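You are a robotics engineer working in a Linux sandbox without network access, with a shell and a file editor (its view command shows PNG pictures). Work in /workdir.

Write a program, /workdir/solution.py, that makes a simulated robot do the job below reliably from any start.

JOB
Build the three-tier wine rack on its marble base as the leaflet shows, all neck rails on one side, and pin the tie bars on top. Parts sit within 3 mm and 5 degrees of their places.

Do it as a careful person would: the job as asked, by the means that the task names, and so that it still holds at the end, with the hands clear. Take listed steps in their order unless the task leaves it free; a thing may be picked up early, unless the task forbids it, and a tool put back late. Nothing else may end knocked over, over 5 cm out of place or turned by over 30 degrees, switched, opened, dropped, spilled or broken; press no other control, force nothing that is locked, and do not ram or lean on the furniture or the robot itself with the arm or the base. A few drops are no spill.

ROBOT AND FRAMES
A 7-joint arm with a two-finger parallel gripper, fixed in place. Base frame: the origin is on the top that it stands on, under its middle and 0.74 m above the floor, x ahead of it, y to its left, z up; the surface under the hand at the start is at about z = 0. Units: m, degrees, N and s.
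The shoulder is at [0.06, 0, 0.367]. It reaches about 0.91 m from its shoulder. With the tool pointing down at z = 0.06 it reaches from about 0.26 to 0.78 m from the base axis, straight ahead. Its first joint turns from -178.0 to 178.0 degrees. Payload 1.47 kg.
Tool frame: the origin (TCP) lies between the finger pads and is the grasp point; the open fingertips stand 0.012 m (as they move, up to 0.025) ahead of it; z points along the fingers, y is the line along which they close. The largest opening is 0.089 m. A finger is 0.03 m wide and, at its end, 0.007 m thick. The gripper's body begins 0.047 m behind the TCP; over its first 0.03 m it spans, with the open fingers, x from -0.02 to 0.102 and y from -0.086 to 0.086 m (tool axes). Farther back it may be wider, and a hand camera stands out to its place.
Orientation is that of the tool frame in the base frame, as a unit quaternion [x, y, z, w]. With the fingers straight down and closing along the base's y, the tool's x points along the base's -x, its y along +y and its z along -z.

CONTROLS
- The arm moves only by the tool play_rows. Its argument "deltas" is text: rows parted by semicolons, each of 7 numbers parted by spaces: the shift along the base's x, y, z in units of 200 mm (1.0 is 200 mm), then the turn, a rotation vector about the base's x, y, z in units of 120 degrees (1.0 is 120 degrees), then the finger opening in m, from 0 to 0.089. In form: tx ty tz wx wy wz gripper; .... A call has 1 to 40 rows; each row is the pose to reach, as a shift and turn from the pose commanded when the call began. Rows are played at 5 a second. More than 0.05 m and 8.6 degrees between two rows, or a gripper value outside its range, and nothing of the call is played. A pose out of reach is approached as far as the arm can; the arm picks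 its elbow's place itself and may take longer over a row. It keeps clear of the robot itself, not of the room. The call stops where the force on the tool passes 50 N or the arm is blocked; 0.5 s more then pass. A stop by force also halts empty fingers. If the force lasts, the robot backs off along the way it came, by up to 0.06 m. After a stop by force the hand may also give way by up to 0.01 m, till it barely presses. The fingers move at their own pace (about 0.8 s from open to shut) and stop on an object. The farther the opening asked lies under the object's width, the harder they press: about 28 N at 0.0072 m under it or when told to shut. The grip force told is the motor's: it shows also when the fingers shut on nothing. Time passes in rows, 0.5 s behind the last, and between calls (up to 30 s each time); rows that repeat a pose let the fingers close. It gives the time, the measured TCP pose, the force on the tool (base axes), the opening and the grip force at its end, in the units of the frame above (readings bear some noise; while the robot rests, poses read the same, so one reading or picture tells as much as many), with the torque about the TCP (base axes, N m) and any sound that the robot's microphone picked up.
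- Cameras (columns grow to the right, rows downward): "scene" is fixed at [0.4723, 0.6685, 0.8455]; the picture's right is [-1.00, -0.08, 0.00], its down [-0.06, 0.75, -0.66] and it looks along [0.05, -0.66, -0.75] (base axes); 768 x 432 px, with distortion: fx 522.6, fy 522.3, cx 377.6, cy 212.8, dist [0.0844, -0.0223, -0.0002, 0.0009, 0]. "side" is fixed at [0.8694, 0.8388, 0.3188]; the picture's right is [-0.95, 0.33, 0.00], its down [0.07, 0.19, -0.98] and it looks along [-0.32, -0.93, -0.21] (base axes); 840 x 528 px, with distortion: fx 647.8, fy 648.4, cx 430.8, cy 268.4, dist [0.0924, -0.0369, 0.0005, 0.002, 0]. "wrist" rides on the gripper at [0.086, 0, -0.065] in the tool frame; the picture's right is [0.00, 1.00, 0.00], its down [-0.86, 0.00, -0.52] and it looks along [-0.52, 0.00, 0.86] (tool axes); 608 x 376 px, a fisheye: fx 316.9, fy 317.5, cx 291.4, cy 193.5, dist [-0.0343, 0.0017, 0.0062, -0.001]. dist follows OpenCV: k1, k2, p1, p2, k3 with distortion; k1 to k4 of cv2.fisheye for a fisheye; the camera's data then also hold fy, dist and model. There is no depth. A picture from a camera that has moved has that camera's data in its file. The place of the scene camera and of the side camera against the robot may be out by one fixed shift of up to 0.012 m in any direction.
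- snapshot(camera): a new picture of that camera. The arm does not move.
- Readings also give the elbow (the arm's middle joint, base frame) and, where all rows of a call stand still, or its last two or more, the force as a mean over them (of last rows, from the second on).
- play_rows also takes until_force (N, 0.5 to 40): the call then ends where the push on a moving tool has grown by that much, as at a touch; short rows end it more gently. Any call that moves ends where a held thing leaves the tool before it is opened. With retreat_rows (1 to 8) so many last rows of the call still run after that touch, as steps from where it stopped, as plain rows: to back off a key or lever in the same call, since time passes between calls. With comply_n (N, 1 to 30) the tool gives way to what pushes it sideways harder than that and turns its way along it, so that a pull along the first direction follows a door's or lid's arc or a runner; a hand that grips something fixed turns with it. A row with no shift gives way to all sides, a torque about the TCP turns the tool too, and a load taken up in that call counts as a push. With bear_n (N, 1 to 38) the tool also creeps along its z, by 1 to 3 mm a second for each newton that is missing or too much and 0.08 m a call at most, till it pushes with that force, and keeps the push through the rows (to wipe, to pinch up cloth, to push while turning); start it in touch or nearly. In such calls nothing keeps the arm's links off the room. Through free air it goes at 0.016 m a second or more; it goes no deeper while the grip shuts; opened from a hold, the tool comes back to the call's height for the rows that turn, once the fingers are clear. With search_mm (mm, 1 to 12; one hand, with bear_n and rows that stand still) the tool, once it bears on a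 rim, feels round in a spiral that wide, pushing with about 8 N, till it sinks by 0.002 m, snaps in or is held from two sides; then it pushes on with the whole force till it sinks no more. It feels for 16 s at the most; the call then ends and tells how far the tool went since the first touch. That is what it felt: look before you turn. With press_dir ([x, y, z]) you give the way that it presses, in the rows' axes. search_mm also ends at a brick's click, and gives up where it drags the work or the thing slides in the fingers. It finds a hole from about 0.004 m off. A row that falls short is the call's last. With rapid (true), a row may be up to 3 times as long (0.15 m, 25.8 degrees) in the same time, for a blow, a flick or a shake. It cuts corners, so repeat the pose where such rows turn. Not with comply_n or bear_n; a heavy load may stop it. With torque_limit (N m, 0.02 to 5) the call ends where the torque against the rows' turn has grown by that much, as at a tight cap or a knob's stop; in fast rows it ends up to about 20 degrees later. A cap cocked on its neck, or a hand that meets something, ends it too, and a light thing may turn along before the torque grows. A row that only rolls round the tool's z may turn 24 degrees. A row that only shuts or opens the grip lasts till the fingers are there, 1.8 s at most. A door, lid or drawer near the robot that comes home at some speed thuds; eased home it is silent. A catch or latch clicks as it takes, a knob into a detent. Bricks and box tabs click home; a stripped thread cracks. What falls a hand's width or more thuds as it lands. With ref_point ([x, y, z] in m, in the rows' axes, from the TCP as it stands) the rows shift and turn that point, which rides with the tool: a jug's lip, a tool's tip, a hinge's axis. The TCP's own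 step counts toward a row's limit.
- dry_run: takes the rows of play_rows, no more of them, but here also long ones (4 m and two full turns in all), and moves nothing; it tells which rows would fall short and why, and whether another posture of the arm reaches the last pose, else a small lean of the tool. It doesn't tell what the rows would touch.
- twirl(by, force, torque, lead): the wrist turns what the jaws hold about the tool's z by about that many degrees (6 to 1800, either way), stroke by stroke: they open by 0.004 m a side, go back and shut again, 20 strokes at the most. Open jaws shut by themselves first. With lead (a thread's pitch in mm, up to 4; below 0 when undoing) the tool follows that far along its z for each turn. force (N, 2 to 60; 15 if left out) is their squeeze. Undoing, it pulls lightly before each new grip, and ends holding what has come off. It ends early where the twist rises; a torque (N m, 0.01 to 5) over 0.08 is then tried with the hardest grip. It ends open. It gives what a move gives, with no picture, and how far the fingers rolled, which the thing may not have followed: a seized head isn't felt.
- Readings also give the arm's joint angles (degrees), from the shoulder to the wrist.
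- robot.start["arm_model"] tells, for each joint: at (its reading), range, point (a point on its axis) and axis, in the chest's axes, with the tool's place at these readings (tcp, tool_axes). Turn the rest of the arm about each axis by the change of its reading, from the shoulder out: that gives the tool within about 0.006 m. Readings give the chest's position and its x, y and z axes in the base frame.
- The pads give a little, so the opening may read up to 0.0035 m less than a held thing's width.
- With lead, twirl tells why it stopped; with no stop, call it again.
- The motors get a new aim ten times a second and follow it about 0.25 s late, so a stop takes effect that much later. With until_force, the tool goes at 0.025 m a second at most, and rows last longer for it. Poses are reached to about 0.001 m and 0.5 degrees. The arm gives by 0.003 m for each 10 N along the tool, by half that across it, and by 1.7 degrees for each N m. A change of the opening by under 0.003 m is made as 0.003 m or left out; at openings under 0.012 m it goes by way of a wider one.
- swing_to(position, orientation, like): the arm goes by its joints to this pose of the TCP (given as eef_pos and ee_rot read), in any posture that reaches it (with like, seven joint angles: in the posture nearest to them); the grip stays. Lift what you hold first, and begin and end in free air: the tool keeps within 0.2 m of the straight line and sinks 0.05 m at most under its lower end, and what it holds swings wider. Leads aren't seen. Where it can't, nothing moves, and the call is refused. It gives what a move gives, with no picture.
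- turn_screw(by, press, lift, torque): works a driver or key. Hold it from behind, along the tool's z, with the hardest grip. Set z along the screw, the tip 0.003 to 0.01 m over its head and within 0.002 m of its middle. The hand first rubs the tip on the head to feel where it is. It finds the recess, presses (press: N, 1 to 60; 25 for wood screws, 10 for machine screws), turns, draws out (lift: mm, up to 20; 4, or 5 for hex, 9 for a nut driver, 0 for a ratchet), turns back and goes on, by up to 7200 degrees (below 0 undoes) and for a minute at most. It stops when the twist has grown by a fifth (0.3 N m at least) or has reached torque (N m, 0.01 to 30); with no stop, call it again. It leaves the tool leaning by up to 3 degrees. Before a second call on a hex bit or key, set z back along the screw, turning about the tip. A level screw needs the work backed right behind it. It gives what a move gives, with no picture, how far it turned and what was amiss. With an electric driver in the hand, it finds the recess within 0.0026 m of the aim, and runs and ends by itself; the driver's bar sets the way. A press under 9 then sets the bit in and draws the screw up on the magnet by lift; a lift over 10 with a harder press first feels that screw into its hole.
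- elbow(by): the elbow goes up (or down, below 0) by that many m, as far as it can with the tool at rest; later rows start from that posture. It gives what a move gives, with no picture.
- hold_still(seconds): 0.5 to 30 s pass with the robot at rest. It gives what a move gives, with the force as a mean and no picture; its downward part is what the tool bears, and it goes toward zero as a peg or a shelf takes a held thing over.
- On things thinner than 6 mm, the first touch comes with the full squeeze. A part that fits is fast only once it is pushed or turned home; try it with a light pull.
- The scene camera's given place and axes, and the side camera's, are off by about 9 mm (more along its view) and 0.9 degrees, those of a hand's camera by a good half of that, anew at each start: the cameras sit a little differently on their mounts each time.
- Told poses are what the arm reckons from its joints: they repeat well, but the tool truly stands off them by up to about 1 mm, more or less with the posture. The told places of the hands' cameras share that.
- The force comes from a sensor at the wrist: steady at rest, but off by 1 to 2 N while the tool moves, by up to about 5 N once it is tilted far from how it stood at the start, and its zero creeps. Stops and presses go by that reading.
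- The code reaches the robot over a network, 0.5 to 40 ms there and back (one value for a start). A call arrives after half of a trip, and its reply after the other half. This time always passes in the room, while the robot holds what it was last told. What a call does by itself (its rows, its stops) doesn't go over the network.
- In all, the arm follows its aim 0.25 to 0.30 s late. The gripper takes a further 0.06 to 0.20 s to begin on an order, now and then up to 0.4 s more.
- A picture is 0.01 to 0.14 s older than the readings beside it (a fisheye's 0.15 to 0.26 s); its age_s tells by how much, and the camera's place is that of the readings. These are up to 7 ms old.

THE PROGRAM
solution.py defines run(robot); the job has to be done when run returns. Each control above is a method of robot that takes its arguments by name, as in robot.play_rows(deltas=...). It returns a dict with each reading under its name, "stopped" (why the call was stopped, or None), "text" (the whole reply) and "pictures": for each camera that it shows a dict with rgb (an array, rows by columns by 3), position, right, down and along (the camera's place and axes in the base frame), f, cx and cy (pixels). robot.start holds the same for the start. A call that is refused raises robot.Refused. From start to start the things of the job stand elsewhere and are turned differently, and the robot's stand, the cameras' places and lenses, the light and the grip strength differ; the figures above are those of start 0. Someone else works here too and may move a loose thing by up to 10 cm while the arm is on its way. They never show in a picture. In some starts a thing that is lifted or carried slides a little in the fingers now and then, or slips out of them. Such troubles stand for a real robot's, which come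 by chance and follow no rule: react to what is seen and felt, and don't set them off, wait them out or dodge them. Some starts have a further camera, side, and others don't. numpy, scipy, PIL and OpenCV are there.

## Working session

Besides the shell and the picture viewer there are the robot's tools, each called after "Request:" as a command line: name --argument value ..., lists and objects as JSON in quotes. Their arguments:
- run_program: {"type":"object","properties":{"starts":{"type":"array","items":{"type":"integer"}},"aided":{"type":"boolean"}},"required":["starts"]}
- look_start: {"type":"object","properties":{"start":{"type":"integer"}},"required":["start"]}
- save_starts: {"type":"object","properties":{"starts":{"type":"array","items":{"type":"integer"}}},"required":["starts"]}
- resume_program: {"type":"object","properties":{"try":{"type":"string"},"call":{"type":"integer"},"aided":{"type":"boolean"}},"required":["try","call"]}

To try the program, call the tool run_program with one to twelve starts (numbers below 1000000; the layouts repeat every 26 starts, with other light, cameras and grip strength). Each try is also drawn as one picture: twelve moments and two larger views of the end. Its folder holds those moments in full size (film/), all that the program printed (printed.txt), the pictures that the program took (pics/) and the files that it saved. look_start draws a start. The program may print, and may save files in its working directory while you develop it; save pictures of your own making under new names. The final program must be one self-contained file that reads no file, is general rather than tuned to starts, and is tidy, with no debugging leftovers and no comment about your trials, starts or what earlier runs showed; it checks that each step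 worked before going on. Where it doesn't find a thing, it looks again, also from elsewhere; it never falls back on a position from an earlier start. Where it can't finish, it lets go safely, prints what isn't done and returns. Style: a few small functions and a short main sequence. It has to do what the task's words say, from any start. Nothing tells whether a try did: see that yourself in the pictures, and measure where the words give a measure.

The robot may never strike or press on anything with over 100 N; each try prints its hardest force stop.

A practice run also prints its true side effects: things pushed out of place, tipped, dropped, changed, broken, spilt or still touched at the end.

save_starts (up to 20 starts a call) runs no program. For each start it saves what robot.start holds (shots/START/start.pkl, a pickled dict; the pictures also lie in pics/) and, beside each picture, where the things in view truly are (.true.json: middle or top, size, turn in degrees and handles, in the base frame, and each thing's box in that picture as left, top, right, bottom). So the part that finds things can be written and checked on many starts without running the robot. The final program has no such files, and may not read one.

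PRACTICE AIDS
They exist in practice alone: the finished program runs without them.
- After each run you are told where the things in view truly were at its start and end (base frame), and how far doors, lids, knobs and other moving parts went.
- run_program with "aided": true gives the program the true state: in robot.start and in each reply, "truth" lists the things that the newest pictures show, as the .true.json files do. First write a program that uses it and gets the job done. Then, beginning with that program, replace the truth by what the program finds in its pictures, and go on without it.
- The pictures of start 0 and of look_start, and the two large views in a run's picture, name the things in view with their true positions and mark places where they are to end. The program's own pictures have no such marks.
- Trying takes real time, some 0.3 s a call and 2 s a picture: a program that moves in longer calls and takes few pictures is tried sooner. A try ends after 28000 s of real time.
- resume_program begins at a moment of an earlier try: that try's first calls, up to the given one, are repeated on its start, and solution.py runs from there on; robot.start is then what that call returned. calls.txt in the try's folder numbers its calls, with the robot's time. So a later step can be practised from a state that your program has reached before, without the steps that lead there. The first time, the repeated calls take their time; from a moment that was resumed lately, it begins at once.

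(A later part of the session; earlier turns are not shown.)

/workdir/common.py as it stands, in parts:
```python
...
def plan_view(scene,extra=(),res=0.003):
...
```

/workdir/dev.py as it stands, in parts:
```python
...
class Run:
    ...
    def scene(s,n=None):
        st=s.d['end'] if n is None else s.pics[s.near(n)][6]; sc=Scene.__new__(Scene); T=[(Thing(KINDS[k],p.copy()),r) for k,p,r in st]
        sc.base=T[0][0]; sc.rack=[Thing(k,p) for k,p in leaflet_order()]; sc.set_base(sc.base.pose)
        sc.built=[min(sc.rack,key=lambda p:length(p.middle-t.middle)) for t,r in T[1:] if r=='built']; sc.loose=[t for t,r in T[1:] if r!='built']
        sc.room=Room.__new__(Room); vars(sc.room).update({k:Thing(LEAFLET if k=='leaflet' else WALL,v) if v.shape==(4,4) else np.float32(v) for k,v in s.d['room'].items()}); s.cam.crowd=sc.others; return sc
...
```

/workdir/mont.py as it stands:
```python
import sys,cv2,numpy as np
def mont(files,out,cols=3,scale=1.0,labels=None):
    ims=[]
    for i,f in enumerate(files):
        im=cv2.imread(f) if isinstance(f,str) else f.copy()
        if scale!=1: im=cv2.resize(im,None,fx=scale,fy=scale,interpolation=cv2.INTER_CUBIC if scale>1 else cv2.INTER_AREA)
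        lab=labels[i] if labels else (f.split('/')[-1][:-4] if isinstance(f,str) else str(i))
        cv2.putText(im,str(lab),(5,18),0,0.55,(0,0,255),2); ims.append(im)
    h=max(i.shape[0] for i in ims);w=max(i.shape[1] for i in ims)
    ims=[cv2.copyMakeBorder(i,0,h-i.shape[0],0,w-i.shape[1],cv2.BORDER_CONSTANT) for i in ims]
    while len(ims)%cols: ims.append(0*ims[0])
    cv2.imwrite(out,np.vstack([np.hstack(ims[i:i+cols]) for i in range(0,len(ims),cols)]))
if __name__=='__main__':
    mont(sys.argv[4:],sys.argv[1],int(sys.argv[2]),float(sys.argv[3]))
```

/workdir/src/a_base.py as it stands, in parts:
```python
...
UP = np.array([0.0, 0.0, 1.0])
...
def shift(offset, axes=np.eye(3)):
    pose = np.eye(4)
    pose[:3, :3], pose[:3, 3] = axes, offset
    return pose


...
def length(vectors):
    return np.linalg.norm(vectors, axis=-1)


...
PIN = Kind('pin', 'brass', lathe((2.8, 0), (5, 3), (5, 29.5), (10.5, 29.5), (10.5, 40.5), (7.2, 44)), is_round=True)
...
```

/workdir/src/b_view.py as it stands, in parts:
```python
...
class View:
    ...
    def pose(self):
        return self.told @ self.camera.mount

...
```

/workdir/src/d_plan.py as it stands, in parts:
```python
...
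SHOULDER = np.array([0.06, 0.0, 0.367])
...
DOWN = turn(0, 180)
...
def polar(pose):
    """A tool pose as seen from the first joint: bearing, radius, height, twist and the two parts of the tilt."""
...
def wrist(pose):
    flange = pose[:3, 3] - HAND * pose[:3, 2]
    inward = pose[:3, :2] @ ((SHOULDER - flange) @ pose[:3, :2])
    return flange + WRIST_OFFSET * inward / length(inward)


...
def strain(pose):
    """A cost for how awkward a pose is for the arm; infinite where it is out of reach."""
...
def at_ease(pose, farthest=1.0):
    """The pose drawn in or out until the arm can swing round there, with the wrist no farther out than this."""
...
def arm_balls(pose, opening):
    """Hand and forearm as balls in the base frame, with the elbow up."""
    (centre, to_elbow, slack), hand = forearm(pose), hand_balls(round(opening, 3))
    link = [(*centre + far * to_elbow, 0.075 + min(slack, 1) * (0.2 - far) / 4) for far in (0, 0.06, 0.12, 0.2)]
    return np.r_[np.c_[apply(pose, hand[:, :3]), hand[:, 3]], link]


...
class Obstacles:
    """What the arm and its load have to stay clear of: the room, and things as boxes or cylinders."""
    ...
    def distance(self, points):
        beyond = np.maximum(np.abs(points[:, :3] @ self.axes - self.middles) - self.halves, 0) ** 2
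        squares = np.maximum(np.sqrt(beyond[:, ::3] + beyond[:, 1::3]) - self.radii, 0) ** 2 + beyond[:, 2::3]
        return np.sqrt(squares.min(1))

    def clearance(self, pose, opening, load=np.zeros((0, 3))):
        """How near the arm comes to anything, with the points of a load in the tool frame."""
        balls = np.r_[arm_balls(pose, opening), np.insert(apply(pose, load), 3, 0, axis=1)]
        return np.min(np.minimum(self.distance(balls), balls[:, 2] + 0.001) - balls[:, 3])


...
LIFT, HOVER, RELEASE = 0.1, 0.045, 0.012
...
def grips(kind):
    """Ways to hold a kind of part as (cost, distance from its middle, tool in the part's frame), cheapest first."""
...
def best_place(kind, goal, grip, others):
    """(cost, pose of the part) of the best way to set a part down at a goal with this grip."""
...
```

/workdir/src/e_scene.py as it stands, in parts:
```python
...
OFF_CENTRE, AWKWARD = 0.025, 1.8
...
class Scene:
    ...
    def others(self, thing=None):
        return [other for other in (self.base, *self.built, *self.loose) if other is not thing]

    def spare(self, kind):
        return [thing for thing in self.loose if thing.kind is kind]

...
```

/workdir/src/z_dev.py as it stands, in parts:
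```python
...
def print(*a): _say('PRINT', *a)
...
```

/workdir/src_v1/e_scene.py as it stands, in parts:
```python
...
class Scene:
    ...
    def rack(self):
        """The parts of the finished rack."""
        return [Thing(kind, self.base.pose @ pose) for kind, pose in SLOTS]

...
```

```bash
cd /workdir && cat src/g_job.py src/z_dev.py; cat build.py sub.py dev.py ev.py calls.py
```

```text
# ---------------------------------------------------------------- looking round

NEAR_RING, FAR_RING, HIGH_RING = (0.40, 0.38, 12), (0.52, 0.40, 42), (0.46, 0.45, 45)  # radius, height, outward lean


def on_ring(bearing, radius, height, lean, twist=0, back=0.0):
    return from_polar(bearing, radius, height, twist) @ shift([back, 0, 0]) @ turn(1, lean)


def table_share(views, bearing, radii):
    """The share of these places along a bearing where some view shows the table."""
    places = np.array([from_polar(bearing, radius, 0, 0)[:3, 3] for radius in radii])
    pixels = [view.project(places) for view in views]
    return np.mean(np.any([v.in_sight(p) & (v.likeness('table', p) > 0.5) for v, p in zip(views, pixels)], 0))


def first_views(arm):
    """Views from high up to both sides, as far as the table goes."""
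    middle = np.clip(polar(arm.pose)[0], -110, 90)
    arm.unwind(on_ring(middle, *NEAR_RING))
    arm.move(arm.aim)
    views = [arm.look()]
    for end in (118, -135):
        for bearing in np.linspace(middle, end, int(abs(end - middle) / 35) + 2)[1:]:
            if table_share(views, bearing, np.linspace(0.25, 0.55, 16)) < 0.15:
                break
            arm.move(on_ring(bearing, *NEAR_RING), step=0.04)
            arm.raise_elbow()
            views.append(arm.look())
    return views


class Scout:
    """Takes the arm about without touching anything and keeps the scene up to date."""

    def __init__(self, arm):
        self.arm, self.scene = arm, None

    def obstacles(self):
        return Obstacles(self.scene.room, self.scene.others(self.arm.load))

    def carried(self):
        arm = self.arm
        return apply(inv(arm.grip), arm.load.kind.rings.reshape(-1, 3)) if arm.load else np.zeros((0, 3))

    def room_at(self, pose):
        return self.obstacles().clearance(pose, WIDE_OPEN, self.carried()) if strain(pose) < np.inf else 0

    def try_travel(self, pose):
        """Heads for the pose; returns whether the arm got there in a good posture."""
        arm = self.arm
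        with suppress(Cramped):
            arm.play(transit(arm.aim, pose, self.obstacles(), max(arm.opening, arm.jaws), self.carried()) + [pose] * 3)
            arm.raise_elbow()
            return not arm.wrist_flipped
        return False

    def travel(self, pose):
        if not self.try_travel(pose):
            self.limber_up()
            if not self.try_travel(pose):
                raise Cramped('the arm cannot get there')

    def limber_up(self):
        """Brings the arm back into its usual posture, high up where there is room to swing."""
        poses = [on_ring(polar(self.arm.aim)[0] + aside, *HIGH_RING) for aside in (0, 25, -25, 50, -50)]
        pose = max(poses, key=lambda high: min(self.room_at(high), 0.15))
        self.try_travel(pose)
        if self.room_at(self.arm.pose) > 0.08:
            self.arm.swing(pose)

    def view_from(self, poses):
        """A list with the view from the first of these poses that is free, if there is one."""
        for pose in map(at_ease, poses):
            if self.room_at(pose) > 0.03:
                self.travel(pose)
                if self.arm.jaws < WIDE_OPEN:
                    self.arm.set_jaws(WIDE_OPEN)
                return [self.arm.look()]
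        return []

    def ring_views(self, ring):
        """Views along the table's whole width at the distance that this ring looks at."""
        (radius, height, lean), room, bearings = ring, self.scene.room, np.arange(-130, 116, 5)
        places = np.array([from_polar(bearing, radius + lean / 200, 0, 0)[:3, 3] for bearing in bearings])
        bearings = bearings[room.read(room.edge, places) > 0.03]
        groups = np.array_split(bearings, len(bearings) // 7 + 1) if len(bearings) else []
        return [view for group in groups
                for view in self.view_from(on_ring(group.mean(), radius - back, height, lean) for back in (0, 0.1))]

    def close_views(self, centre, heights=(0.24, 0.3, 0.36, 0.42)):
        """Views of a place from three sides."""
        bearing, radius = polar(shift(centre))[:2]
        return [view for twist in np.array([110, 0, -110]) * np.copysign(1, polar(self.arm.aim)[3])
                for view in self.view_from(on_ring(bearing, radius, z, 10, twist, 0.05) for z in heights)]

    def survey(self):
        """Finds the base, the room and the parts."""
        views = first_views(self.arm)
        self.scene = scene = Scene(views)
        views += self.ring_views(FAR_RING) + self.close_views(scene.base.middle)
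        scene.calibrate(views, FROM_AFAR)
        if match(views, scene.base) < GOOD_MATCH[BASE]:
            raise Setback('the marble base is not seen clearly')
        scene.room = Room(views, scene.base)
        scene.take_stock(views, *WHOLE_TABLE)
        scene.calibrate(views, (3, 2, 2))
        if any(map(scene.missing, NEEDED)):
            self.search([*scene.spare(HOLDER), scene.base][0].middle)

    def search(self, centre):
        """Looks round a place, and over the whole table if anything is still not accounted for."""
        views = self.close_views(centre)
        if views:
            self.scene.take_stock(views, centre, 0.36)
        if any(map(self.scene.missing, NEEDED)):
            self.scene.take_stock(views + self.ring_views(NEAR_RING) + self.ring_views(FAR_RING), *WHOLE_TABLE)

    def glance(self):
        """A view in which the things near the hand are still in their places."""
        view = self.arm.look()
        for thing in (self.scene.base, *self.scene.loose):
            near = length((thing.points - self.arm.pose[:3, 3]) * FLAT).min() < 0.2
            if near and thing is not self.arm.load and is_gone(view, thing):
                raise Lost(f'the {thing.kind.name} is not where it was', thing)
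        return view


# ---------------------------------------------------------------- building

FEEL_ROUND = [np.zeros(3)] * 2 + [0.0025 * turn(2, angle)[:3, 0] for angle in (0, 180, 90, 270)]
PRESS = np.array([-0.0006, 0, -0.002])  # outward, sideways, up: the arm yields outward as it presses down
BETWEEN_PADS = np.array([1, 0, 1, 0, 1, 0])


class Builder(Scout):
    """Moves the parts."""
    has_room = False

    def pick(self, thing, plan):
        arm, name = self.arm, thing.kind.name
        self.travel(way_out(thing, thing.pose @ plan.grip, plan.aside)[-1])
        arm.set_jaws(plan.opening)
        view, expected = self.glance(), thing.points
        fit([view], [[thing]], freedom=ON_TABLE / 4)
        if match([view], thing, trust=1) < 0.4 or length(thing.points - expected).max() > 0.006:
            raise Lost(f'the {name} is not where it was', thing)
        way = way_out(thing, thing.pose @ plan.grip, plan.aside)
        if arm.move(*way[::-1], step=0.005, until_force=6):
            arm.set_jaws(0)
        if abs(arm.opening - width(thing.kind, plan.grip)) > 0.003:
            arm.set_jaws(plan.opening)
            arm.move(*[pose for pose in way[:-1] if pose[2, 3] > arm.pose[2, 3]], way[-1])
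            raise Lost(f'the {name} could not be gripped', thing)
        arm.load, arm.grip = thing, plan.grip
        arm.move(*way[1:])

    def check_grip(self, view):
        """Notes it if the load has slid between the pads."""
        arm = self.arm
        motion, score = measure([view], [arm.load], FROM_AFAR, SLIGHTLY, trust=0)
        local = inv(arm.pose) @ motion @ arm.pose
        slide = nudge(np.r_[local[:3, 3], Rotation.from_matrix(local[:3, :3]).as_rotvec()] * BETWEEN_PADS)
        if score > 0.42 and length(apply(slide, self.carried()) - self.carried()).mean() > 0.0025:
            arm.grip = arm.grip @ inv(slide)
            arm.load.pose = arm.pose @ inv(arm.grip)

    def sight_goal(self, view, support, goal):
        """The goal as its support stands in the view, drawn a little toward the ideal so that the rack stays plumb."""
        seen = measure([view], support, (8, 5, 3, 2), ON_TABLE / 20)[0] @ goal if support else goal
        return shift(np.clip((goal - seen)[:3, 3] / 2, -0.0007, 0.0007)) @ seen

    def place(self, goal, support):
        """Seats the load at the goal, on these things or else on the table, and lets go."""
        arm, kind = self.arm, self.arm.load.kind
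        goal = best_place(kind, goal, arm.grip, self.obstacles())[1]
        if goal is None:
            raise Setback(f'the {kind.name} cannot be set down as it is held')
        self.travel(shift(HOVER * UP) @ goal @ arm.grip)
        for offset in FEEL_ROUND:
            view = self.glance()
            self.check_grip(view)
            seat = shift(offset) @ self.sight_goal(view, support, goal) @ arm.grip
            arm.move(shift(0.034 * UP) @ seat)
            arm.move(seat, shift(apply(turn(2, polar(seat)[0]), PRESS)) @ seat, step=0.002, until_force=15)
            if arm.pose[2, 3] < seat[2, 3] + 0.004:
                return self.let_go()
            arm.move(shift(HOVER * UP) @ seat)
        raise Setback(f'the {kind.name} does not go home')

    def let_go(self):
        arm, thing = self.arm, self.arm.load
        arm.move(arm.pose)
        arm.load = None
        arm.set_jaws(width(thing.kind, arm.grip) + RELEASE)
        rise = thing.points[:, 2].max() + 0.01 - arm_balls(arm.pose, arm.opening)[:, 2].min()
        arm.move(shift(min(rise, HOVER) * UP) @ arm.aim)

    def set_down(self, place):
        """Leaves the load at a place on the table or in the holder."""
        in_holder = any(apart(place, socket)[0] < MM for socket in self.scene.free_sockets())
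        self.place(place, self.scene.spare(HOLDER) if in_holder else [])

    def free_hand(self):
        """Sets down whatever is in the jaws."""
        thing, grip = self.arm.load, self.arm.grip
        if thing:
            places = self.scene.standing_places(thing) + self.scene.parking_places(thing, fallen_postures(thing.kind)[0])
            place = next((p for p in places if best_place(thing.kind, p, grip, self.obstacles())[0] < np.inf), None)
            if place is None:
                raise Setback(f'there is no place for the {thing.kind.name}')
            self.set_down(place)

    def park(self, thing):
        """Brings a thing to where it is easier to take; returns whether there was a way."""
        plan = self.scene.plan_parking(thing)
        if plan:
            self.pick(thing, plan)
            self.set_down(plan.goal)
        return bool(plan)

    def disentangle(self, things):
        """Parks one of these things or else a neighbour that is in their way; returns whether there was a way."""
        neighbours = [other for thing in things for other in self.scene.loose
                      if other.kind is not HOLDER and cKDTree(thing.points).query(other.points)[0].min() < 0.03]
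        return any(map(self.park, dict.fromkeys([*things, *neighbours])))

    def make_room(self):
        """Rights the parts that have fallen and moves away those that the finished tiers would hem in."""
        for _ in range(12):
            parts = sorted((thing for thing in self.scene.loose if thing.kind is not HOLDER), key=lambda t: -t.middle[2])
            if not self.disentangle([thing for thing in parts if self.scene.cost_later(thing) >= AWKWARD]):
                break
        self.has_room = True

    def fetch(self, part):
        """Takes up a loose thing to serve as this part, first of all one that the growing rack would hem in."""
        scene = self.scene
        for _ in range(6):
            plans = {thing: plan_move(scene.room, thing, [part.pose], scene.others(thing), OFF_CENTRE)
                     for thing in scene.spare(part.kind)}
            if any(plans.values()):
                thing = min(filter(plans.get, plans), key=lambda t: plans[t].cost - 0.9 * scene.cost_later(t))
                return self.pick(thing, plans[thing])
            if not self.disentangle(plans):
                break
        raise Setback(f'there is no {part.kind.name} that can be taken')

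    def add_part(self):
        """Builds in the next part and looks whether it sits in its place."""
        scene = self.scene
        if len(scene.built) >= 2 and not self.has_room:
            self.make_room()
        for part in scene.to_build()[:1]:
            self.fetch(part)
            thing = self.arm.load
            self.place(part.pose, [scene.base, *scene.built])
            scene.loose.remove(thing)
            if not is_in_place([self.arm.look()], part):
                raise Setback(f'the {part.kind.name} is not seen in its place')
            scene.built.append(part)

    def inspect(self):
        """Looks the whole rack over from above, which leaves the hand clear of it."""
        self.scene.check_rack(self.close_views(self.scene.base.middle, heights=(0.42, 0.38)))

    def recover(self, trouble):
        """Empties the hand and finds out how things stand after a setback."""
        lost = trouble.thing if isinstance(trouble, Lost) else self.scene.base
        self.scene.loose, self.has_room = [thing for thing in self.scene.loose if thing is not lost], False
        if isinstance(trouble, Cramped):
            self.limber_up()
        self.free_hand()
        self.search(lost.middle)

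    def persist(self, step):
        """Does a step, and tries it afresh after a setback."""
        trouble = None
        for _ in range(7):
            try:
                if trouble and self.scene:
                    self.recover(trouble)
                return step()
            except Setback as setback:
                trouble = setback
                print(f'Setback: {trouble}.')
        raise Stuck(str(trouble))


def run(robot):
    builder = Builder(Arm(robot))
    try:
        builder.persist(builder.survey)
        for _ in range(3):
            for _ in builder.scene.to_build():
                builder.persist(builder.add_part)
            builder.persist(builder.inspect)
            if not builder.scene.to_build():
                print('The wine rack is built and pinned.')
                return
        raise Stuck('parts do not stay in their places')
    except Stuck as reason:
        with suppress(Setback):
            builder.free_hand()
        left = [part.kind.name for part in builder.scene.to_build()] if builder.scene else ['everything']
        print(f'Not done, because {reason}. Still to be fitted: {", ".join(left)}.')




# ================================================================ development harness
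import pickle as _pickle, time as _time, traceback as _tb, builtins as _bi
_S = dict(n=0, clock=0, builder=None, depth=0, views=[], last=None)
_LOG, _TXT = [], []
def _say(*a): _TXT.append('%4d %6.1f ' % (_S['n'], _S['clock']) + ' '.join(str(x) for x in a))
def print(*a): _say('PRINT', *a)
def _mm(v): return '(' + ' '.join('%.1f' % x for x in np.asarray(v) * 1000) + ')'
def _state():
    b = _S['builder']; sc = getattr(b, 'scene', None)
    if sc is None: return []
    return [(t.kind.name, t.pose.copy(), 'held' if t is b.arm.load else 'loose' if t in sc.loose else 'built') for t in sc.others()]
class _Robot:
    def __init__(s, robot): s.r, s.start, s.Refused = robot, robot.start, robot.Refused
    def __getattr__(s, name):
        def call(**kw):
            _S['n'] += 1
            r = getattr(s.r, name)(**kw)
            if name != 'snapshot':
                _S['clock'], _S['last'] = r['clock'], r
                d = {k: v for k, v in r.items() if k not in ('text', 'pictures', 'truth', 'chest axes', 'chest position')}
                _LOG.append(('call', _S['n'], name, kw, d))
                short = [k for k in r if k.startswith('out of reach')] if name != 'elbow' else []
                if r['stopped'] or short or r.get('heard') or kw.get('until_force', 0) > 6:
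                    _say('  ', name, kw.get('until_force', ''), (r['stopped'] or '')[:30], short or '', r.get('heard', ''), _mm(r['eef_pos']), 'F', r['contact_force'], 'T', r['torque'], 'g', r['opening'], r['joint angles'] if short else '')
            return r
        return call
def _wrap(owner, name, before=None, after=None):
    old = getattr(owner, name) if owner else globals()[name]
    def new(*a, **k):
        memo = before(*a, **k) if before else None
        out = old(*a, **k)
        if after: after(memo, out, *a, **k)
        return out
    setattr(owner, name, new) if owner else globals().__setitem__(name, new)
def _pic(memo, p, arm):
    q = {k: v for k, v in p.items() if k != 'rgb'}
    q['jpg'] = cv2.imencode('.jpg', p['rgb'][..., ::-1], [cv2.IMWRITE_JPEG_QUALITY, 93, cv2.IMWRITE_JPEG_SAMPLING_FACTOR, cv2.IMWRITE_JPEG_SAMPLING_FACTOR_444])[1].tobytes()
    _LOG.append(('pic', _S['n'], q, arm.pose.copy(), arm.opening, arm.camera.mount.copy() if hasattr(arm, 'camera') else np.eye(4), _state()))
_wrap(Arm, 'picture', None, _pic)
_match = match
def _fit0(views, groups, *a, **k):
    if len(views) == 1: return groups[0][0].pose.copy(), groups[0][0].middle, _match(views, groups[0][0])
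def _fit1(memo, out, views, groups, *a, **k):
    if memo:
        t = groups[0][0]; R = views[0].tool[:3, :3]
        _say('   fit', t.kind.name, 'HELD' if t is _S['builder'].arm.load else '', _mm((t.middle - memo[1]) @ R), np.round(Rotation.from_matrix(t.pose[:3, :3] @ memo[0][:3, :3].T).as_rotvec(degrees=True) @ R, 1), 'm %.2f>%.2f' % (memo[2], _match(views, t)))
_wrap(None, 'fit', _fit0, _fit1)
_wrap(Scout, '__init__', lambda s, *a: _S.update(builder=s))
def _plan(p): return 'cost %.2f pitch %d tip %s open %.3f aside %s' % (p.cost, np.degrees(np.arccos(np.clip(-p.grip[2, 2], -1, 1))).round(), _mm(apply(p.grip, UP * FINGERTIP)), p.opening, _mm(p.aside[:2]))
_wrap(Builder, 'pick', lambda s, t, p: _say(' pick', t.kind.name, _mm(t.middle), 'up %.2f' % t.pose[2, 2], _plan(p), 'az %d r %.2f z %.2f tw %d' % tuple(polar(t.pose @ p.grip)[:4])))
_wrap(Builder, 'place', lambda s, *a: _say(' place'))
_wrap(Builder, 'park', lambda s, t: _say(' PARK', t.kind.name, _mm(t.middle)))
_wrap(Builder, 'fetch', lambda s, p: _say('INSTALL', s.scene.rack.index(p), p.kind.name, 'cpu %d' % _time.process_time()))
_wrap(Builder, 'let_go', lambda s: _say('   let go; on base', _mm(apply(inv(s.scene.base.pose), s.arm.load.middle)), 'gave', _mm((s.arm.pose - s.arm.aim)[:3, 3] @ s.arm.pose[:3, :3])))
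_wrap(Scene, 'take_stock', lambda *a: _time.process_time(), lambda t, o, s, v, *a: _say(' stock', len(v), 'views; missing', [k.name for k in NEEDED if s.missing(k)], 'fallen', [(x.kind.name, _mm(x.middle)) for x in s.loose if not x.upright], '%.0fs' % (_time.process_time() - t)))
_wrap(Scene, 'calibrate', None, lambda m, o, s, v, *a: _say(' mount', _mm(v[0].camera.mount[:3, 3]), np.round(Rotation.from_matrix(v[0].camera.mount[:3, :3]).as_rotvec(degrees=True), 2), 'base', _mm(s.base.middle), 'm %.2f' % _match(v, s.base)))
_wrap(Scout, 'limber_up', lambda s: _say(' LIMBER', s.arm.joints), lambda m, o, s: _say('   now', s.arm.joints))
_wrap(Builder, 'check_grip', lambda s, v: s.arm.grip, lambda m, o, s, v: m is s.arm.grip or _say(' SLIDE', _mm((inv(s.arm.grip) @ m)[:3, 3]), '%.1f deg' % apart(m, s.arm.grip)[1]))
_wrap(Builder, 'free_hand', lambda s: s.arm.load and _say(' FREE HAND'))
_wrap(Scene, 'check_rack', lambda s, v: len(s.built), lambda m, o, s, v: m == len(s.built) or _say(' RACK', m, '->', [s.rack.index(p) for p in s.built]))
_STRESS = {}
def _drop(memo, out, s, thing, plan):
    rng = _S.setdefault('rng', np.random.default_rng(int(abs(s.scene.base.middle[0]) * 1e7)))
    if _S.get('drops', 0) < _STRESS.get('most', 0) and rng.random() < _STRESS.get(thing.kind.name, 0):
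        _S['drops'] = _S.get('drops', 0) + 1
        _say(' TESTDROP', thing.kind.name)
        s.arm.jaws = s.arm.opening + 0.006
        try: s.arm.play([shift(rng.normal(0, 0.004, 3) * FLAT + 0.015 * UP) @ s.arm.aim] * 2); s.arm.set_jaws(0)
        finally: s.arm.jaws = 0
_wrap(Builder, 'pick', None, _drop)
_run = run
def run(robot):
    try:
        _run(_Robot(robot))
    except Exception:
        _say('PRINT CRASH', _tb.format_exc()[-700:])
    sc = getattr(_S['builder'], 'scene', None)
    room = sc and {k: v.pose if isinstance(v, Thing) else np.float16(v) for k, v in vars(sc.room).items()}
    _pickle.dump(dict(log=_LOG, room=room, end=_state()), open('log.pkl', 'wb'))
    open('trace.txt', 'w').write('\n'.join(_TXT) + '\n')
    _bi.print('built', sc and len(sc.built), 'calls', _S['n'], 'setbacks', sum('Setback' in t for t in _TXT), 'CRASH' * any('CRASH' in t for t in _TXT))
import sys,glob
fs=sorted(glob.glob('src/[a-y]_*.py'))+(['src/z_dev.py'] if 'final' not in sys.argv else [])
s=''.join(open(f).read() for f in fs)
if 'final' not in sys.argv and len(sys.argv)>1: s=s.replace('_STRESS = {}','_STRESS = '+sys.argv[1])
open('solution.py','w').write(s); compile(s,'solution.py','exec'); print(len(s.splitlines()),'lines')
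A,B,C,D,E_,F,G='src/a_base.py','src/b_view.py','src/c_fit.py','src/d_plan.py','src/e_scene.py','src/f_arm.py','src/g_job.py'
def sub(f,a,b):
    s=open(f).read(); assert s.count(a)==1,(f,s.count(a),a); open(f,'w').write(s.replace(a,b))
import glob
exec(''.join(open(f).read() for f in sorted(glob.glob('/workdir/src/[a-y]_*.py'))+['/workdir/common.py']))
KINDS={k.name:k for k in (BASE,HOLDER,NECK,BELLY,BAR,POST,PIN)}
class Run:
    def __init__(s,name):
        s.dir=sorted(glob.glob(f'/workdir/runs/*start{name}/log.pkl'))[-1][:-8] if isinstance(name,int) else '/workdir/runs/'+name
        s.d=pickle.load(open(s.dir+'/log.pkl','rb')); s.pics={e[1]:e for e in s.d['log'] if e[0]=='pic'}; s.calls={e[1]:e for e in s.d['log'] if e[0]=='call'}
        s.cam=Camera(s.picture(min(s.pics))); s.cam.mount=s.pics[max(s.pics)][5]
        s.first=next((n for n in s.pics if len(s.pics[n][6])>1),None)
    def picture(s,n):
        p=dict(s.pics[n][2]); p['rgb']=cv2.imdecode(np.frombuffer(p['jpg'],np.uint8),1)[...,::-1]; return p
    def near(s,n): return min(s.pics,key=lambda k:abs(k-n))
    def view(s,n):
        e=s.pics[n]; v=View(s.cam,s.picture(n),e[3],e[4]); v.crowd=[Thing(KINDS[k],p.copy()) for k,p,r in e[6]]
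        v.held=next((t for t,x in zip(v.crowd,e[6]) if x[2]=='held'),None); v.n=n; return v
    def use(s,v): s.cam.crowd=lambda t:[o for o in v.crowd if o is not t]; return v
    def views(s,a,b): return [s.view(n) for n in s.pics if a<=n<=b]
    def scene(s,n=None):
        st=s.d['end'] if n is None else s.pics[s.near(n)][6]; sc=Scene.__new__(Scene); T=[(Thing(KINDS[k],p.copy()),r) for k,p,r in st]
        sc.base=T[0][0]; sc.rack=[Thing(k,p) for k,p in leaflet_order()]; sc.set_base(sc.base.pose)
        sc.built=[min(sc.rack,key=lambda p:length(p.middle-t.middle)) for t,r in T[1:] if r=='built']; sc.loose=[t for t,r in T[1:] if r!='built']
        sc.room=Room.__new__(Room); vars(sc.room).update({k:Thing(LEAFLET if k=='leaflet' else WALL,v) if v.shape==(4,4) else np.float32(v) for k,v in s.d['room'].items()}); s.cam.crowd=sc.others; return sc
    def show(s,ns,out='v/a.png',cols=3,scale=1,marks=True):
        ns=[s.near(n) for n in ns]; V=[s.view(n) for n in ns]; mont([draw(s.use(v),v.crowd if marks else [],scale) for v in V],out,cols,labels=ns)
import sys,glob,re
for a in sys.argv[1:]:
    d=sorted(glob.glob(f'runs/*start{a}/trace.txt'))[-1]; print('==',a); seen={}
    for l in open(d):
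        if re.search('PRINT|PARK|LIMBER|SLIDE|RACK|FREE|TESTDROP|DRAG',l) or ('stock' in l and 'missing [] fallen []' not in l):
            t=l[11:].strip().replace('PRINT ','').replace('Setback: ','! '); key=re.sub(r'\.\d| \d+s$','',t)
            key=re.sub(r'\d(?=[ )])','',key); seen[key]=seen.get(key,0)+1
            if seen[key]<=(3 if 'slipped' in t or 'TEST' in t else 1): print(l[:4].strip(),re.sub(r'(?<=\d)\.\d','',t).replace(' out of the fingers','').replace("'",'')[:130],end=' | ')
    print()
from dev import *
r=Run(int(sys.argv[1]) if sys.argv[1].isdigit() else sys.argv[1]); a,b=map(int,sys.argv[2:4])
for n in range(a,b+1):
    if n in r.calls:
        _,_,name,kw,d=r.calls[n]; P=shift(d['eef_pos'],Rotation.from_quat(d['ee_rot']).as_matrix()); q=polar(P)
        print(n,name[:5],kw.get('deltas','').count(';')+1,kw.get('until_force',''),'az %d r %.3f z %.3f tw %d tilt %d %d'%(*q[:4],*np.degrees(q[4:])),'J',np.round(d['joint angles']).astype(int).tolist(),'g',d['opening'],(d['stopped'] or '')[:40],[str(d[k])[:int(sys.argv[4]) if len(sys.argv)>4 else 100] for k in d if k.startswith('out of')] or '')
```

```bash
cd /workdir && ls runs | tail -12; cat t14.py t15.py; python3 calls.py 222 552 566; grep -n "no clear way" -B8 runs/*start222/trace.txt | head -40; python3 calls.py 224 458 468
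```

```text
011_start217
011_start218
011_start219
012_start214
013_start220
013_start221
013_start222
013_start223
013_start224
013_start225
013_start226
013_start227
from dev import *
x=[]
for s in (216,218):
    for n,(_,_,name,kw,d) in Run(s).calls.items():
        j=d['joint angles']; P=shift(d['eef_pos'],Rotation.from_quat(d['ee_rot']).as_matrix()); sl=forearm(P)[2]
        if abs(j[4])<12 and sl>0: x.append((j[5],round(20*(1-sl))))
print(x[::4])
for s in map(int,sys.argv[1:]):
    r=Run(s); sc=r.scene(r.first); t0=time.time(); print(s,[(t.kind.name[:2],round(float(sc.cost_later(t)),1)) for t in sc.loose if t.kind is not HOLDER],time.time()-t0)
from dev import *
def unravel(sc,t):
  for i in range(4):
    t0=time.time(); c=sc.cost_later(t); print(t.kind.name,np.round(t.middle,3),'up %.2f'%t.pose[2,2],'later %.2f'%c)
    if c<AWKWARD: break
    p=sc.plan_parking(t); print('  ',p and (round(float(p.cost),2),np.round(polar(t.pose@p.grip),2).tolist(),np.round(apply(p.grip,UP*FINGERTIP),3)),round(time.time()-t0,1),'s')
    if not p: break
    t.pose=best_place(t.kind,p.goal,p.grip,Obstacles(sc.room,sc.others(t)))[1]; print('   at',np.round(polar(t.pose@p.grip),2).tolist())
if __name__=='__main__':
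    r=Run(213); sc=r.scene(); unravel(sc,sc.spare(PIN)[0])
    r=Run(210); V=r.views(2,35); sc=r.scene(110); sc.room=Room(V,sc.base); sc.loose=[t for t in sc.loose if not(t.kind is NECK and t.upright)]; unravel(sc,sc.spare(NECK)[0])
552 play_ 3  az -23 r 0.512 z 0.307 tw 22 tilt -7 18 J [-25, 25, 6, 85, -8, 89, -17] g 0.0204  
553 play_ 3  az -23 r 0.512 z 0.307 tw 22 tilt -7 18 J [-25, 25, 6, 85, -8, 89, -17] g 0.0327  
554 play_ 4  az -23 r 0.512 z 0.331 tw 22 tilt -7 18 J [-25, 24, 6, 82, -8, 92, -17] g 0.0327  
556 play_ 20  az -29 r 0.271 z 0.157 tw 77 tilt -9 2 J [-32, -16, 8, 166, -13, 34, -61] g 0.0327  
557 play_ 3  az -29 r 0.271 z 0.157 tw 77 tilt -9 2 J [-32, -16, 8, 166, -13, 34, -61] g 0.036  
559 play_ 22 6 az -29 r 0.273 z 0.057 tw 77 tilt -10 2 J [-34, 12, 2, 161, -51, 14, -30] g 0.036  
560 play_ 1 6 az -29 r 0.273 z 0.057 tw 77 tilt -10 2 J [-34, 12, 2, 161, -51, 14, -30] g 0.036  
561 play_ 3  az -29 r 0.273 z 0.057 tw 77 tilt -9 2 J [-34, 12, 2, 161, -51, 14, -30] g 0.0204  
562 play_ 9  az -29 r 0.273 z 0.157 tw 77 tilt -10 2 J [-32, -16, 8, 165, -14, 34, -61] g 0.0204  
258- 549 1226.3    fit marble base  (-0.6 0.3 0.2) [-0. -0. -0.] m 0.55>0.55
259- 551 1232.3    play_rows 15    (530.6 -202.1 306.8) F [0.4, 0.0, 3.3] T [-0.12, -0.09, 0.0] g 0.0204 
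260- 551 1232.3    let go; on base (101.6 55.4 270.2) gave (-0.1 -0.3 -1.8)
261- 555 1236.1    fit pin  (0.1 0.0 0.1) [-0. -0. -0.] m 0.54>0.50
262- 555 1236.1 INSTALL 19 pin cpu 242
263- 555 1236.1  pick pin (289.8 -140.4 22.0) up 1.00 cost 1.11 pitch 10 tip (5.0 1.3 32.1) open 0.036 aside (0.0 0.0) az -29 r 0.27 z 0.06 tw 77
264- 558 1247.3    fit pin  (-0.6 1.4 0.1) [-0. -0. -0.] m 0.23>0.78
265- 562 1256.9  place
266: 562 1256.9 PRINT Setback: there is no clear way.
267- 562 1256.9  FREE HAND
268- 562 1256.9  place
269: 562 1256.9 PRINT Setback: there is no clear way.
270- 562 1256.9  FREE HAND
271- 562 1256.9  place
272: 562 1256.9 PRINT Setback: there is no clear way.
273- 562 1256.9  FREE HAND
274- 562 1256.9  place
275: 562 1256.9 PRINT Setback: there is no clear way.
276- 562 1256.9  FREE HAND
277- 562 1256.9  place
278: 562 1256.9 PRINT Setback: there is no clear way.
279- 562 1256.9  FREE HAND
280- 562 1256.9  place
281: 562 1256.9 PRINT Setback: there is no clear way.
282- 562 1256.9  FREE HAND
283- 562 1256.9  place
284: 562 1256.9 PRINT Setback: there is no clear way.
285- 562 1256.9  FREE HAND
286- 562 1256.9  place
287: 562 1256.9 PRINT Not done, because there is no clear way. Still to be fitted: pin.
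458 play_ 15  az -45 r 0.430 z 0.350 tw -5 tilt 1 9 J [-36, 0, -10, 112, 1, 78, 5] g 0.0205  
460 play_ 3  az -45 r 0.430 z 0.340 tw -5 tilt 1 10 J [-36, 0, -10, 113, 1, 77, 5] g 0.0205  
461 play_ 21 15 az -45 r 0.431 z 0.305 tw -5 tilt 1 10 J [-36, 2, -10, 117, 1, 71, 5] g 0.0205  
462 play_ 3  az -45 r 0.431 z 0.305 tw -5 tilt 1 10 J [-36, 2, -10, 117, 1, 71, 5] g 0.0205  
463 play_ 3  az -45 r 0.431 z 0.305 tw -5 tilt 1 10 J [-36, 2, -10, 117, 1, 71, 5] g 0.0331  
464 play_ 4  az -45 r 0.430 z 0.329 tw -5 tilt 1 10 J [-35, 1, -10, 114, 1, 75, 5] g 0.0331  
466 play_ 18  az -37 r 0.463 z 0.360 tw -104 tilt -9 2 J [-28, 0, -5, 111, -10, 72, 112] g 0.0331  
467 play_ 3  az -37 r 0.463 z 0.360 tw -104 tilt -9 2 J [-28, 0, -5, 111, -10, 72, 112] g 0.0889  
```

```bash
cd /workdir && grep -n "no clear way" -B4 -A6 runs/*start224/trace.txt | cut -c1-200| head -40; cat > t16.py <<'E'
from dev import *
r=Run(222); sc=r.scene(); d=r.calls[562][4]; P=shift(d['eef_pos'],Rotation.from_quat(d['ee_rot']).as_matrix())
pin=sc.spare(PIN)[0]; ob=Obstacles(sc.room,sc.others(pin))
print(sc.base.middle,polar(sc.base.pose@DOWN))
for dz in np.arange(-0.1,0.3,0.025):
    Q=shift(dz*UP)@P; b=arm_balls(Q,0.02); c=ob.distance(b)-b[:,3]
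    print(round(Q[2,3],3),round(ob.clearance(Q,0.02),4),c.argmin(),len(b),round(strain(Q),2),round(length(wrist(Q)-SHOULDER),3),np.round(polar(at_ease(Q,0.28))[1],3))
E
python3 t16.py; sed -n 1,200p common.py
```

```text
223- 461 1044.1    let go; on base (101.6 54.7 270.0) gave (0.5 0.1 -1.6)
224- 465 1048.0    fit pin  (0.6 -0.6 0.4) [-0. -0.  0.] m 0.32>0.80
225- 465 1048.0 INSTALL 19 pin cpu 176
226- 465 1048.0  pick pin (276.6 -171.3 22.0) up 1.00 cost 0.78 pitch 0 tip (-0.0 -0.0 32.0) open 0.036 aside (0.0 0.0) az -38 r 0.28 z 0.06 tw -36
227: 465 1048.0 PRINT Setback: there is no clear way.
228- 472 1067.1  stock 3 views; missing [] fallen [] 1s
229- 472 1067.1 INSTALL 19 pin cpu 183
230- 472 1067.1  pick pin (276.6 -171.2 22.0) up 1.00 cost 0.78 pitch 0 tip (-0.0 -0.0 32.0) open 0.036 aside (0.0 0.0) az -38 r 0.28 z 0.06 tw -36
231: 472 1067.1 PRINT Setback: there is no clear way.
232- 478 1084.2  stock 3 views; missing [] fallen [] 1s
233- 478 1084.2 INSTALL 19 pin cpu 190
234- 478 1084.2  pick pin (276.8 -171.2 22.0) up 1.00 cost 0.78 pitch 0 tip (-0.0 -0.0 32.0) open 0.036 aside (0.0 0.0) az -38 r 0.28 z 0.06 tw -36
235: 478 1084.2 PRINT Setback: there is no clear way.
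236- 484 1101.0  stock 3 views; missing [] fallen [] 1s
237- 484 1101.0 INSTALL 19 pin cpu 196
238- 484 1101.0  pick pin (276.5 -171.3 22.0) up 1.00 cost 0.78 pitch 0 tip (-0.0 -0.0 32.0) open 0.036 aside (0.0 0.0) az -38 r 0.28 z 0.06 tw -36
239: 484 1101.0 PRINT Setback: there is no clear way.
240- 490 1117.9  stock 3 views; missing [] fallen [] 1s
241- 490 1117.9 INSTALL 19 pin cpu 203
242- 490 1117.9  pick pin (276.5 -171.3 22.0) up 1.00 cost 0.78 pitch 0 tip (-0.0 -0.0 32.0) open 0.036 aside (0.0 0.0) az -38 r 0.28 z 0.06 tw -36
243: 490 1117.9 PRINT Setback: there is no clear way.
244- 496 1134.5  stock 3 views; missing [] fallen [] 1s
245- 496 1134.5 INSTALL 19 pin cpu 210
246- 496 1134.5  pick pin (276.5 -171.2 22.0) up 1.00 cost 0.78 pitch 0 tip (-0.0 -0.0 32.0) open 0.036 aside (0.0 0.0) az -38 r 0.28 z 0.06 tw -36
247: 496 1134.5 PRINT Setback: there is no clear way.
248- 502 1151.0  stock 3 views; missing [] fallen [] 0s
249- 502 1151.0 INSTALL 19 pin cpu 216
250- 502 1151.0  pick pin (276.4 -171.3 22.0) up 1.00 cost 0.78 pitch 0 tip (-0.0 -0.0 32.0) open 0.036 aside (0.0 0.0) az -38 r 0.28 z 0.06 tw -36
251: 502 1151.0 PRINT Setback: there is no clear way.
252: 502 1151.0 PRINT Not done, because there is no clear way. Still to be fitted: pin.
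[ 0.4141834  -0.25547023  0.01      ] [-3.58026710e+01  4.36704611e-01  8.67361738e-18  3.47805149e+01
 -1.23166674e-20 -8.55409634e-21]
0.057 0.0068 162 171 0.34 0.22 0.315
0.082 0.0076 162 171 0.25 0.214 0.315
0.107 0.0076 162 171 0.15 0.211 0.315
0.132 0.0068 162 171 0.15 0.211 0.315
0.157 0.0067 162 171 0.15 0.214 0.315
0.182 0.0038 162 171 0.15 0.22 0.315
0.207 0.0075 162 171 0.15 0.228 0.315
0.232 0.0111 55 171 0.15 0.239 0.315
0.257 0.0164 55 171 0.15 0.251 0.315
0.282 0.023 25 171 0.15 0.266 0.315
0.307 0.0249 5 171 0.15 0.282 0.316
0.332 0.0352 5 171 0.15 0.299 0.316
0.357 0.0522 5 171 0.15 0.317 0.316
0.382 0.0738 5 171 0.15 0.336 0.316
0.407 0.0971 6 171 0.15 0.356 0.316
0.432 0.1208 6 171 0.15 0.376 0.316
import pickle,sys,time,glob
from mont import mont
KN={k.name:k for k in (BASE,NECK,BELLY,BAR)}; KN['rack post']=POST
def truth(L):
    T=[]
    for t,r in L:
        for x in r.get('truth',[]):
            th=Thing(KN[x['name']],shift([*x['centre'][:2],x['foot_top_z'][0]])@turn(2,x['yaw']))
            if not any(o.kind is th.kind and apart(o.pose,th.pose)[0]<0.01 for o in T): T.append(th)
    return T
def draw(v,things,scale=1.5,reach=3):
    im=cv2.resize(np.uint8(np.clip(v.rgb[...,::-1],0,255)),None,fx=scale,fy=scale,interpolation=cv2.INTER_CUBIC)
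    for th in things:
        e,n,P=outline(v,th); o=edges(v,th,reach)[2]
        for a,b in zip(e,o):
            x,y=np.int32((a+.5)*scale); im[y:y+1+(scale>2),x:x+1+(scale>2)]=(0,255,0) if abs(b)<1 else (0,0,255)
    return im
M=np.diag([0.01]*3+[0.02]*3)
def load(run,tags=None):
    L=pickle.load(open(f'runs/{run}/log.pkl','rb')); V=[]; cam=None
    for t,r in L:
        if 'eef_pos' in r: tool=shift(r['eef_pos'],Rotation.from_quat(r['ee_rot']).as_matrix()); g=r['opening']
        elif 'wrist' in r['pictures'] and (tags is None or t in tags):
            cam=cam or Camera(r['pictures']['wrist'])
            try: V.append(View(cam,r['pictures']['wrist'],tool,g))
            except UnboundLocalError: pass
    return L,cam,V
def mstr(m): return '%s %s'%(np.round(m[:3,3]*1000,2),np.round(np.degrees(Rotation.from_matrix(m[:3,:3]).as_rotvec()),2))
def crop(v,things,at,half=45,scale=4):
    im=draw(v,things,scale); c=np.int32(v.project(at)*scale); h=half*scale
    im=cv2.copyMakeBorder(im,h,h,h,h,cv2.BORDER_CONSTANT); c=np.clip(c,0,[607*scale,375*scale])
    return im[c[1]:c[1]+2*h,c[0]:c[0]+2*h].copy()
def plan_view(scene,extra=(),res=0.003):
    R=scene.room; Y,X=np.meshgrid(np.arange(0.9,-0.9,-res),np.arange(1.15,-0.35,-res)); P=np.dstack([X,Y])
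    im=np.zeros(X.shape+(3,),np.uint8); im[R.read(R.edge,P)>0]=(120,90,60); im[apply(inv(R.wall.pose),np.dstack([P,0*X]))[...,0]>-0.5]=(150,150,150)
    px=lambda p:np.stack([(0.9-p[...,1])/res,(1.15-p[...,0])/res],-1)
    col={LEAFLET:(255,255,255),BASE:(230,230,230),HOLDER:(130,200,220),NECK:(0,220,0),BELLY:(0,140,255),BAR:(40,40,200),POST:(0,0,0),PIN:(0,255,255)}
    cv2.rectangle(im,np.int32(px(np.array([0.137,0.217]))),np.int32(px(np.array([-0.25,-0.132]))),(60,60,60),-1)
    for t in [R.leaflet]+scene.others()+list(extra): im[paint(np.zeros(X.shape,np.uint8),px(apply(t.pose,t.kind.rings)))>0]=col[t.kind] if t not in extra else (255,0,255)
    return im
```

```bash
cd /workdir && cat > t17.py <<'E'
from dev import *
ims=[]
for s in (226,227):
    r=Run(s); sc=r.scene(r.first); ims.append(plan_view(sc)); print(s,np.round(sc.base.middle,3),np.round(polar(sc.base.pose@DOWN)[:4],2))
    for k,p in enumerate(sc.rack):
        ob=Obstacles(sc.room,[sc.base]+sc.rack[:k]); best=(np.inf,)
        for c,d,g in grips(p.kind):
            if d<=OFF_CENTRE and c<best[0]:
                e,pose=best_place(p.kind,p.pose,g,ob)
                if c+e<best[0]: best=(c+e,c,pose@g)
        if best[0]<np.inf: P=best[2]; print(k,p.kind.name,'%.2f %.2f'%best[:2],np.round(polar(P),2),'span %.3f'%length(wrist(P)-SHOULDER),'clear %.3f'%ob.clearance(P,0.03),'hover %.3f'%ob.clearance(shift(HOVER*UP)@P,0.03))
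        else: print(k,p.kind.name,'NONE')
mont(ims,'v/a.png',2)
E
python3 t17.py; python3 ev.py 226 227
```

```text
226 [ 0.452 -0.459  0.01 ] [-49.49   0.6    0.   145.41]
0 neck rail 0.17 0.14 [-54.01   0.57   0.06 -30.06  -0.     0.  ] span 0.502 clear 0.013 hover 0.057
1 belly rail 0.18 0.14 [-45.41   0.64   0.05 -38.67  -0.     0.  ] span 0.564 clear 0.010 hover 0.049
2 post 0.45 0.29 [-5.831e+01  6.600e-01  1.100e-01  7.923e+01 -1.700e-01  3.000e-02] span 0.598 clear 0.009 hover 0.004
3 post 0.46 0.29 [-50.55   0.72   0.11  26.47   0.08  -0.16] span 0.605 clear 0.002 hover -0.005
4 post 0.14 0.14 [-48.01   0.49   0.11  -6.07  -0.     0.  ] span 0.413 clear 0.025 hover 0.070
5 post 0.14 0.14 [-38.88   0.56   0.11  -0.2   -0.     0.  ] span 0.484 clear 0.025 hover 0.070
6 neck rail 0.17 0.14 [-54.01   0.57   0.16 -30.06  -0.     0.  ] span 0.500 clear 0.051 hover 0.046
7 belly rail 0.18 0.14 [-45.41   0.64   0.16 -38.67  -0.     0.  ] span 0.561 clear 0.048 hover 0.051
8 post 0.56 0.29 [-5.831e+01  6.600e-01  2.100e-01  9.423e+01 -1.700e-01 -1.000e-02] span 0.593 clear 0.006 hover 0.001
9 post 0.49 0.44 [-50.64   0.72   0.21  41.56   0.23  -0.26] span 0.585 clear 0.008 hover 0.003
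10 post 0.14 0.14 [-48.01   0.49   0.21  -6.07  -0.     0.  ] span 0.423 clear 0.025 hover 0.070
11 post 0.14 0.14 [-38.88   0.56   0.21  -0.2   -0.     0.  ] span 0.493 clear 0.025 hover 0.070
12 neck rail 0.17 0.14 [-54.01   0.57   0.26 -30.06  -0.     0.  ] span 0.518 clear 0.040 hover 0.036
13 belly rail 0.18 0.14 [-45.41   0.64   0.26 -38.67  -0.     0.  ] span 0.577 clear 0.053 hover 0.049
14 tie bar NONE
15 tie bar 0.20 0.14 [-43.13   0.52   0.28  49.05  -0.    -0.  ] span 0.474 clear 0.029 hover 0.046
16 pin 1.16 0.65 [-5.8140e+01  6.6000e-01  3.1000e-01  1.2406e+02 -1.4000e-01 -1.0000e-01] span 0.591 clear 0.003 hover 0.008
17 pin 1.22 1.04 [-49.71   0.7    0.31 -34.37  -0.3   -0.43] span 0.550 clear 0.003 hover 0.002
18 pin 0.47 0.33 [-48.01   0.49   0.31  -6.07  -0.     0.  ] span 0.452 clear 0.003 hover 0.048
19 pin 0.47 0.33 [-38.88   0.56   0.31  -0.2   -0.     0.  ] span 0.519 clear 0.003 hover 0.048
227 [ 0.448 -0.448  0.01 ] [-49.13   0.59   0.    63.8 ]
0 neck rail 0.24 0.14 [-4.657e+01  5.400e-01  6.000e-02  6.124e+01 -0.000e+00 -0.000e+00] span 0.472 clear 0.013 hover 0.058
1 belly rail 0.56 0.29 [-5.119e+01  6.400e-01  5.000e-02  6.586e+01 -1.600e-01  7.000e-02] span 0.589 clear 0.002 hover -0.003
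2 post 0.14 0.14 [-56.82   0.5    0.11  -3.51  -0.     0.  ] span 0.427 clear 0.025 hover 0.046
3 post 0.65 0.29 [-6.0000e+01  6.1000e-01  1.1000e-01  1.1967e+02 -1.5000e-01 -9.0000e-02] span 0.512 clear 0.011 hover 0.006
4 post 0.14 0.14 [-38.     0.6    0.11  -7.33  -0.     0.  ] span 0.524 clear 0.025 hover 0.065
5 post 0.35 0.29 [-43.62   0.69   0.11  43.29   0.12  -0.13] span 0.584 clear 0.007 hover 0.002
6 neck rail 0.24 0.14 [-46.57   0.54   0.16  61.24  -0.    -0.  ] span 0.470 clear 0.066 hover 0.089
7 belly rail NONE
8 post 0.14 0.14 [-56.82   0.5    0.21  -3.51  -0.     0.  ] span 0.437 clear 0.025 hover 0.035
9 post 0.76 0.29 [-6.0020e+01  6.1000e-01  2.2000e-01  1.3469e+02 -1.2000e-01 -1.2000e-01] span 0.510 clear 0.006 hover 0.002
10 post 0.14 0.14 [-38.     0.6    0.21  -7.33  -0.     0.  ] span 0.532 clear 0.025 hover 0.054
11 post 0.64 0.29 [-4.3440e+01  6.9000e-01  2.2000e-01  1.1811e+02 -1.5000e-01 -8.0000e-02] span 0.602 clear 0.012 hover 0.017
12 neck rail 0.24 0.14 [-46.57   0.54   0.26  61.24  -0.    -0.  ] span 0.489 clear 0.066 hover 0.083
13 belly rail NONE
14 tie bar 0.45 0.44 [-58.54   0.55   0.28 -16.79  -0.1   -0.33] span 0.418 clear 0.011 hover 0.006
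15 tie bar 0.32 0.29 [-40.9    0.64   0.28 -34.43  -0.1   -0.14] span 0.552 clear 0.012 hover 0.007
16 pin 0.47 0.33 [-56.82   0.5    0.31  -3.51  -0.     0.  ] span 0.465 clear 0.003 hover 0.026
17 pin 1.31 0.74 [-5.943e+01  6.000e-01  3.100e-01  1.341e+02 -1.300e-01 -1.200e-01] span 0.527 clear 0.003 hover 0.000
18 pin 0.47 0.33 [-38.     0.6    0.31  -7.33  -0.     0.  ] span 0.556 clear 0.003 hover 0.045
19 pin 1.42 0.65 [-4.3300e+01  6.9000e-01  3.1000e-01  1.3297e+02 -1.3000e-01 -1.2000e-01] span 0.610 clear 0.003 hover 0.017
== 226
46 ! the neck rail could not be gripped. | 112 TESTDROP post | 114 ! the post slipped. | 304 PARK tie bar (293 -61 7) | 320 PARK tie bar (689 1 7) | 334 PARK tie bar (689 -0 7) | 341 TESTDROP tie bar | 343 ! the tie bar slipped. | 352 PARK tie bar (425 -201 7) | 359 TESTDROP tie bar | 361 ! the tie bar slipped. | 368 RACK 14 -> [0, 1, 2, 3, 4, 5, 6, 7, 8, 9, 10, 11, 12] | 368 stock 3 views; missing [belly rail] fallen [] 5s | 383 stock 10 views; missing [post] fallen [] 6s | 383 ! there is no post that can be taken. | 391 stock 2 views; missing [post] fallen [] 1s | 409 RACK 13 -> [0, 1, 2, 3, 4, 5, 6, 7, 8, 10, 11, 12, 13, 9] | 409 PARK tie bar (691 -2 7) | 493 ! there is no tie bar that can be taken. | 502 PARK tie bar (690 0 7) | 626 SLIDE (-0 -0 2) 0 deg | 784 Not done, because there is no tie bar that can be taken. Still to be fitted: tie bar, tie bar, pin, pin, pin, pin. | 
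== 227
67 PARK belly rail (812 -245 20) | 67 PARK belly rail (785 -191 20) | 106 TESTDROP post | 108 ! the post slipped. | 117 stock 3 views; missing [] fallen [(post, (350 -334 11))] 1s | 117 PARK post (350 -334 11) | 132 PARK post (516 -148 11) | 142 TESTDROP post | 144 ! the post slipped. | 151 stock 3 views; missing [] fallen [(post, (558 -124 11))] 1s | 151 PARK post (558 -124 11) | 158 TESTDROP post | 160 ! the post slipped. | 169 stock 3 views; missing [] fallen [(post, (470 -171 11))] 1s | 169 PARK post (470 -171 11) | 231 ! there is no belly rail that can be taken. | 244 Not done, because there is no belly rail that can be taken. Still to be fitted: belly rail, post, post, post, post, neck rail, bel | 
```

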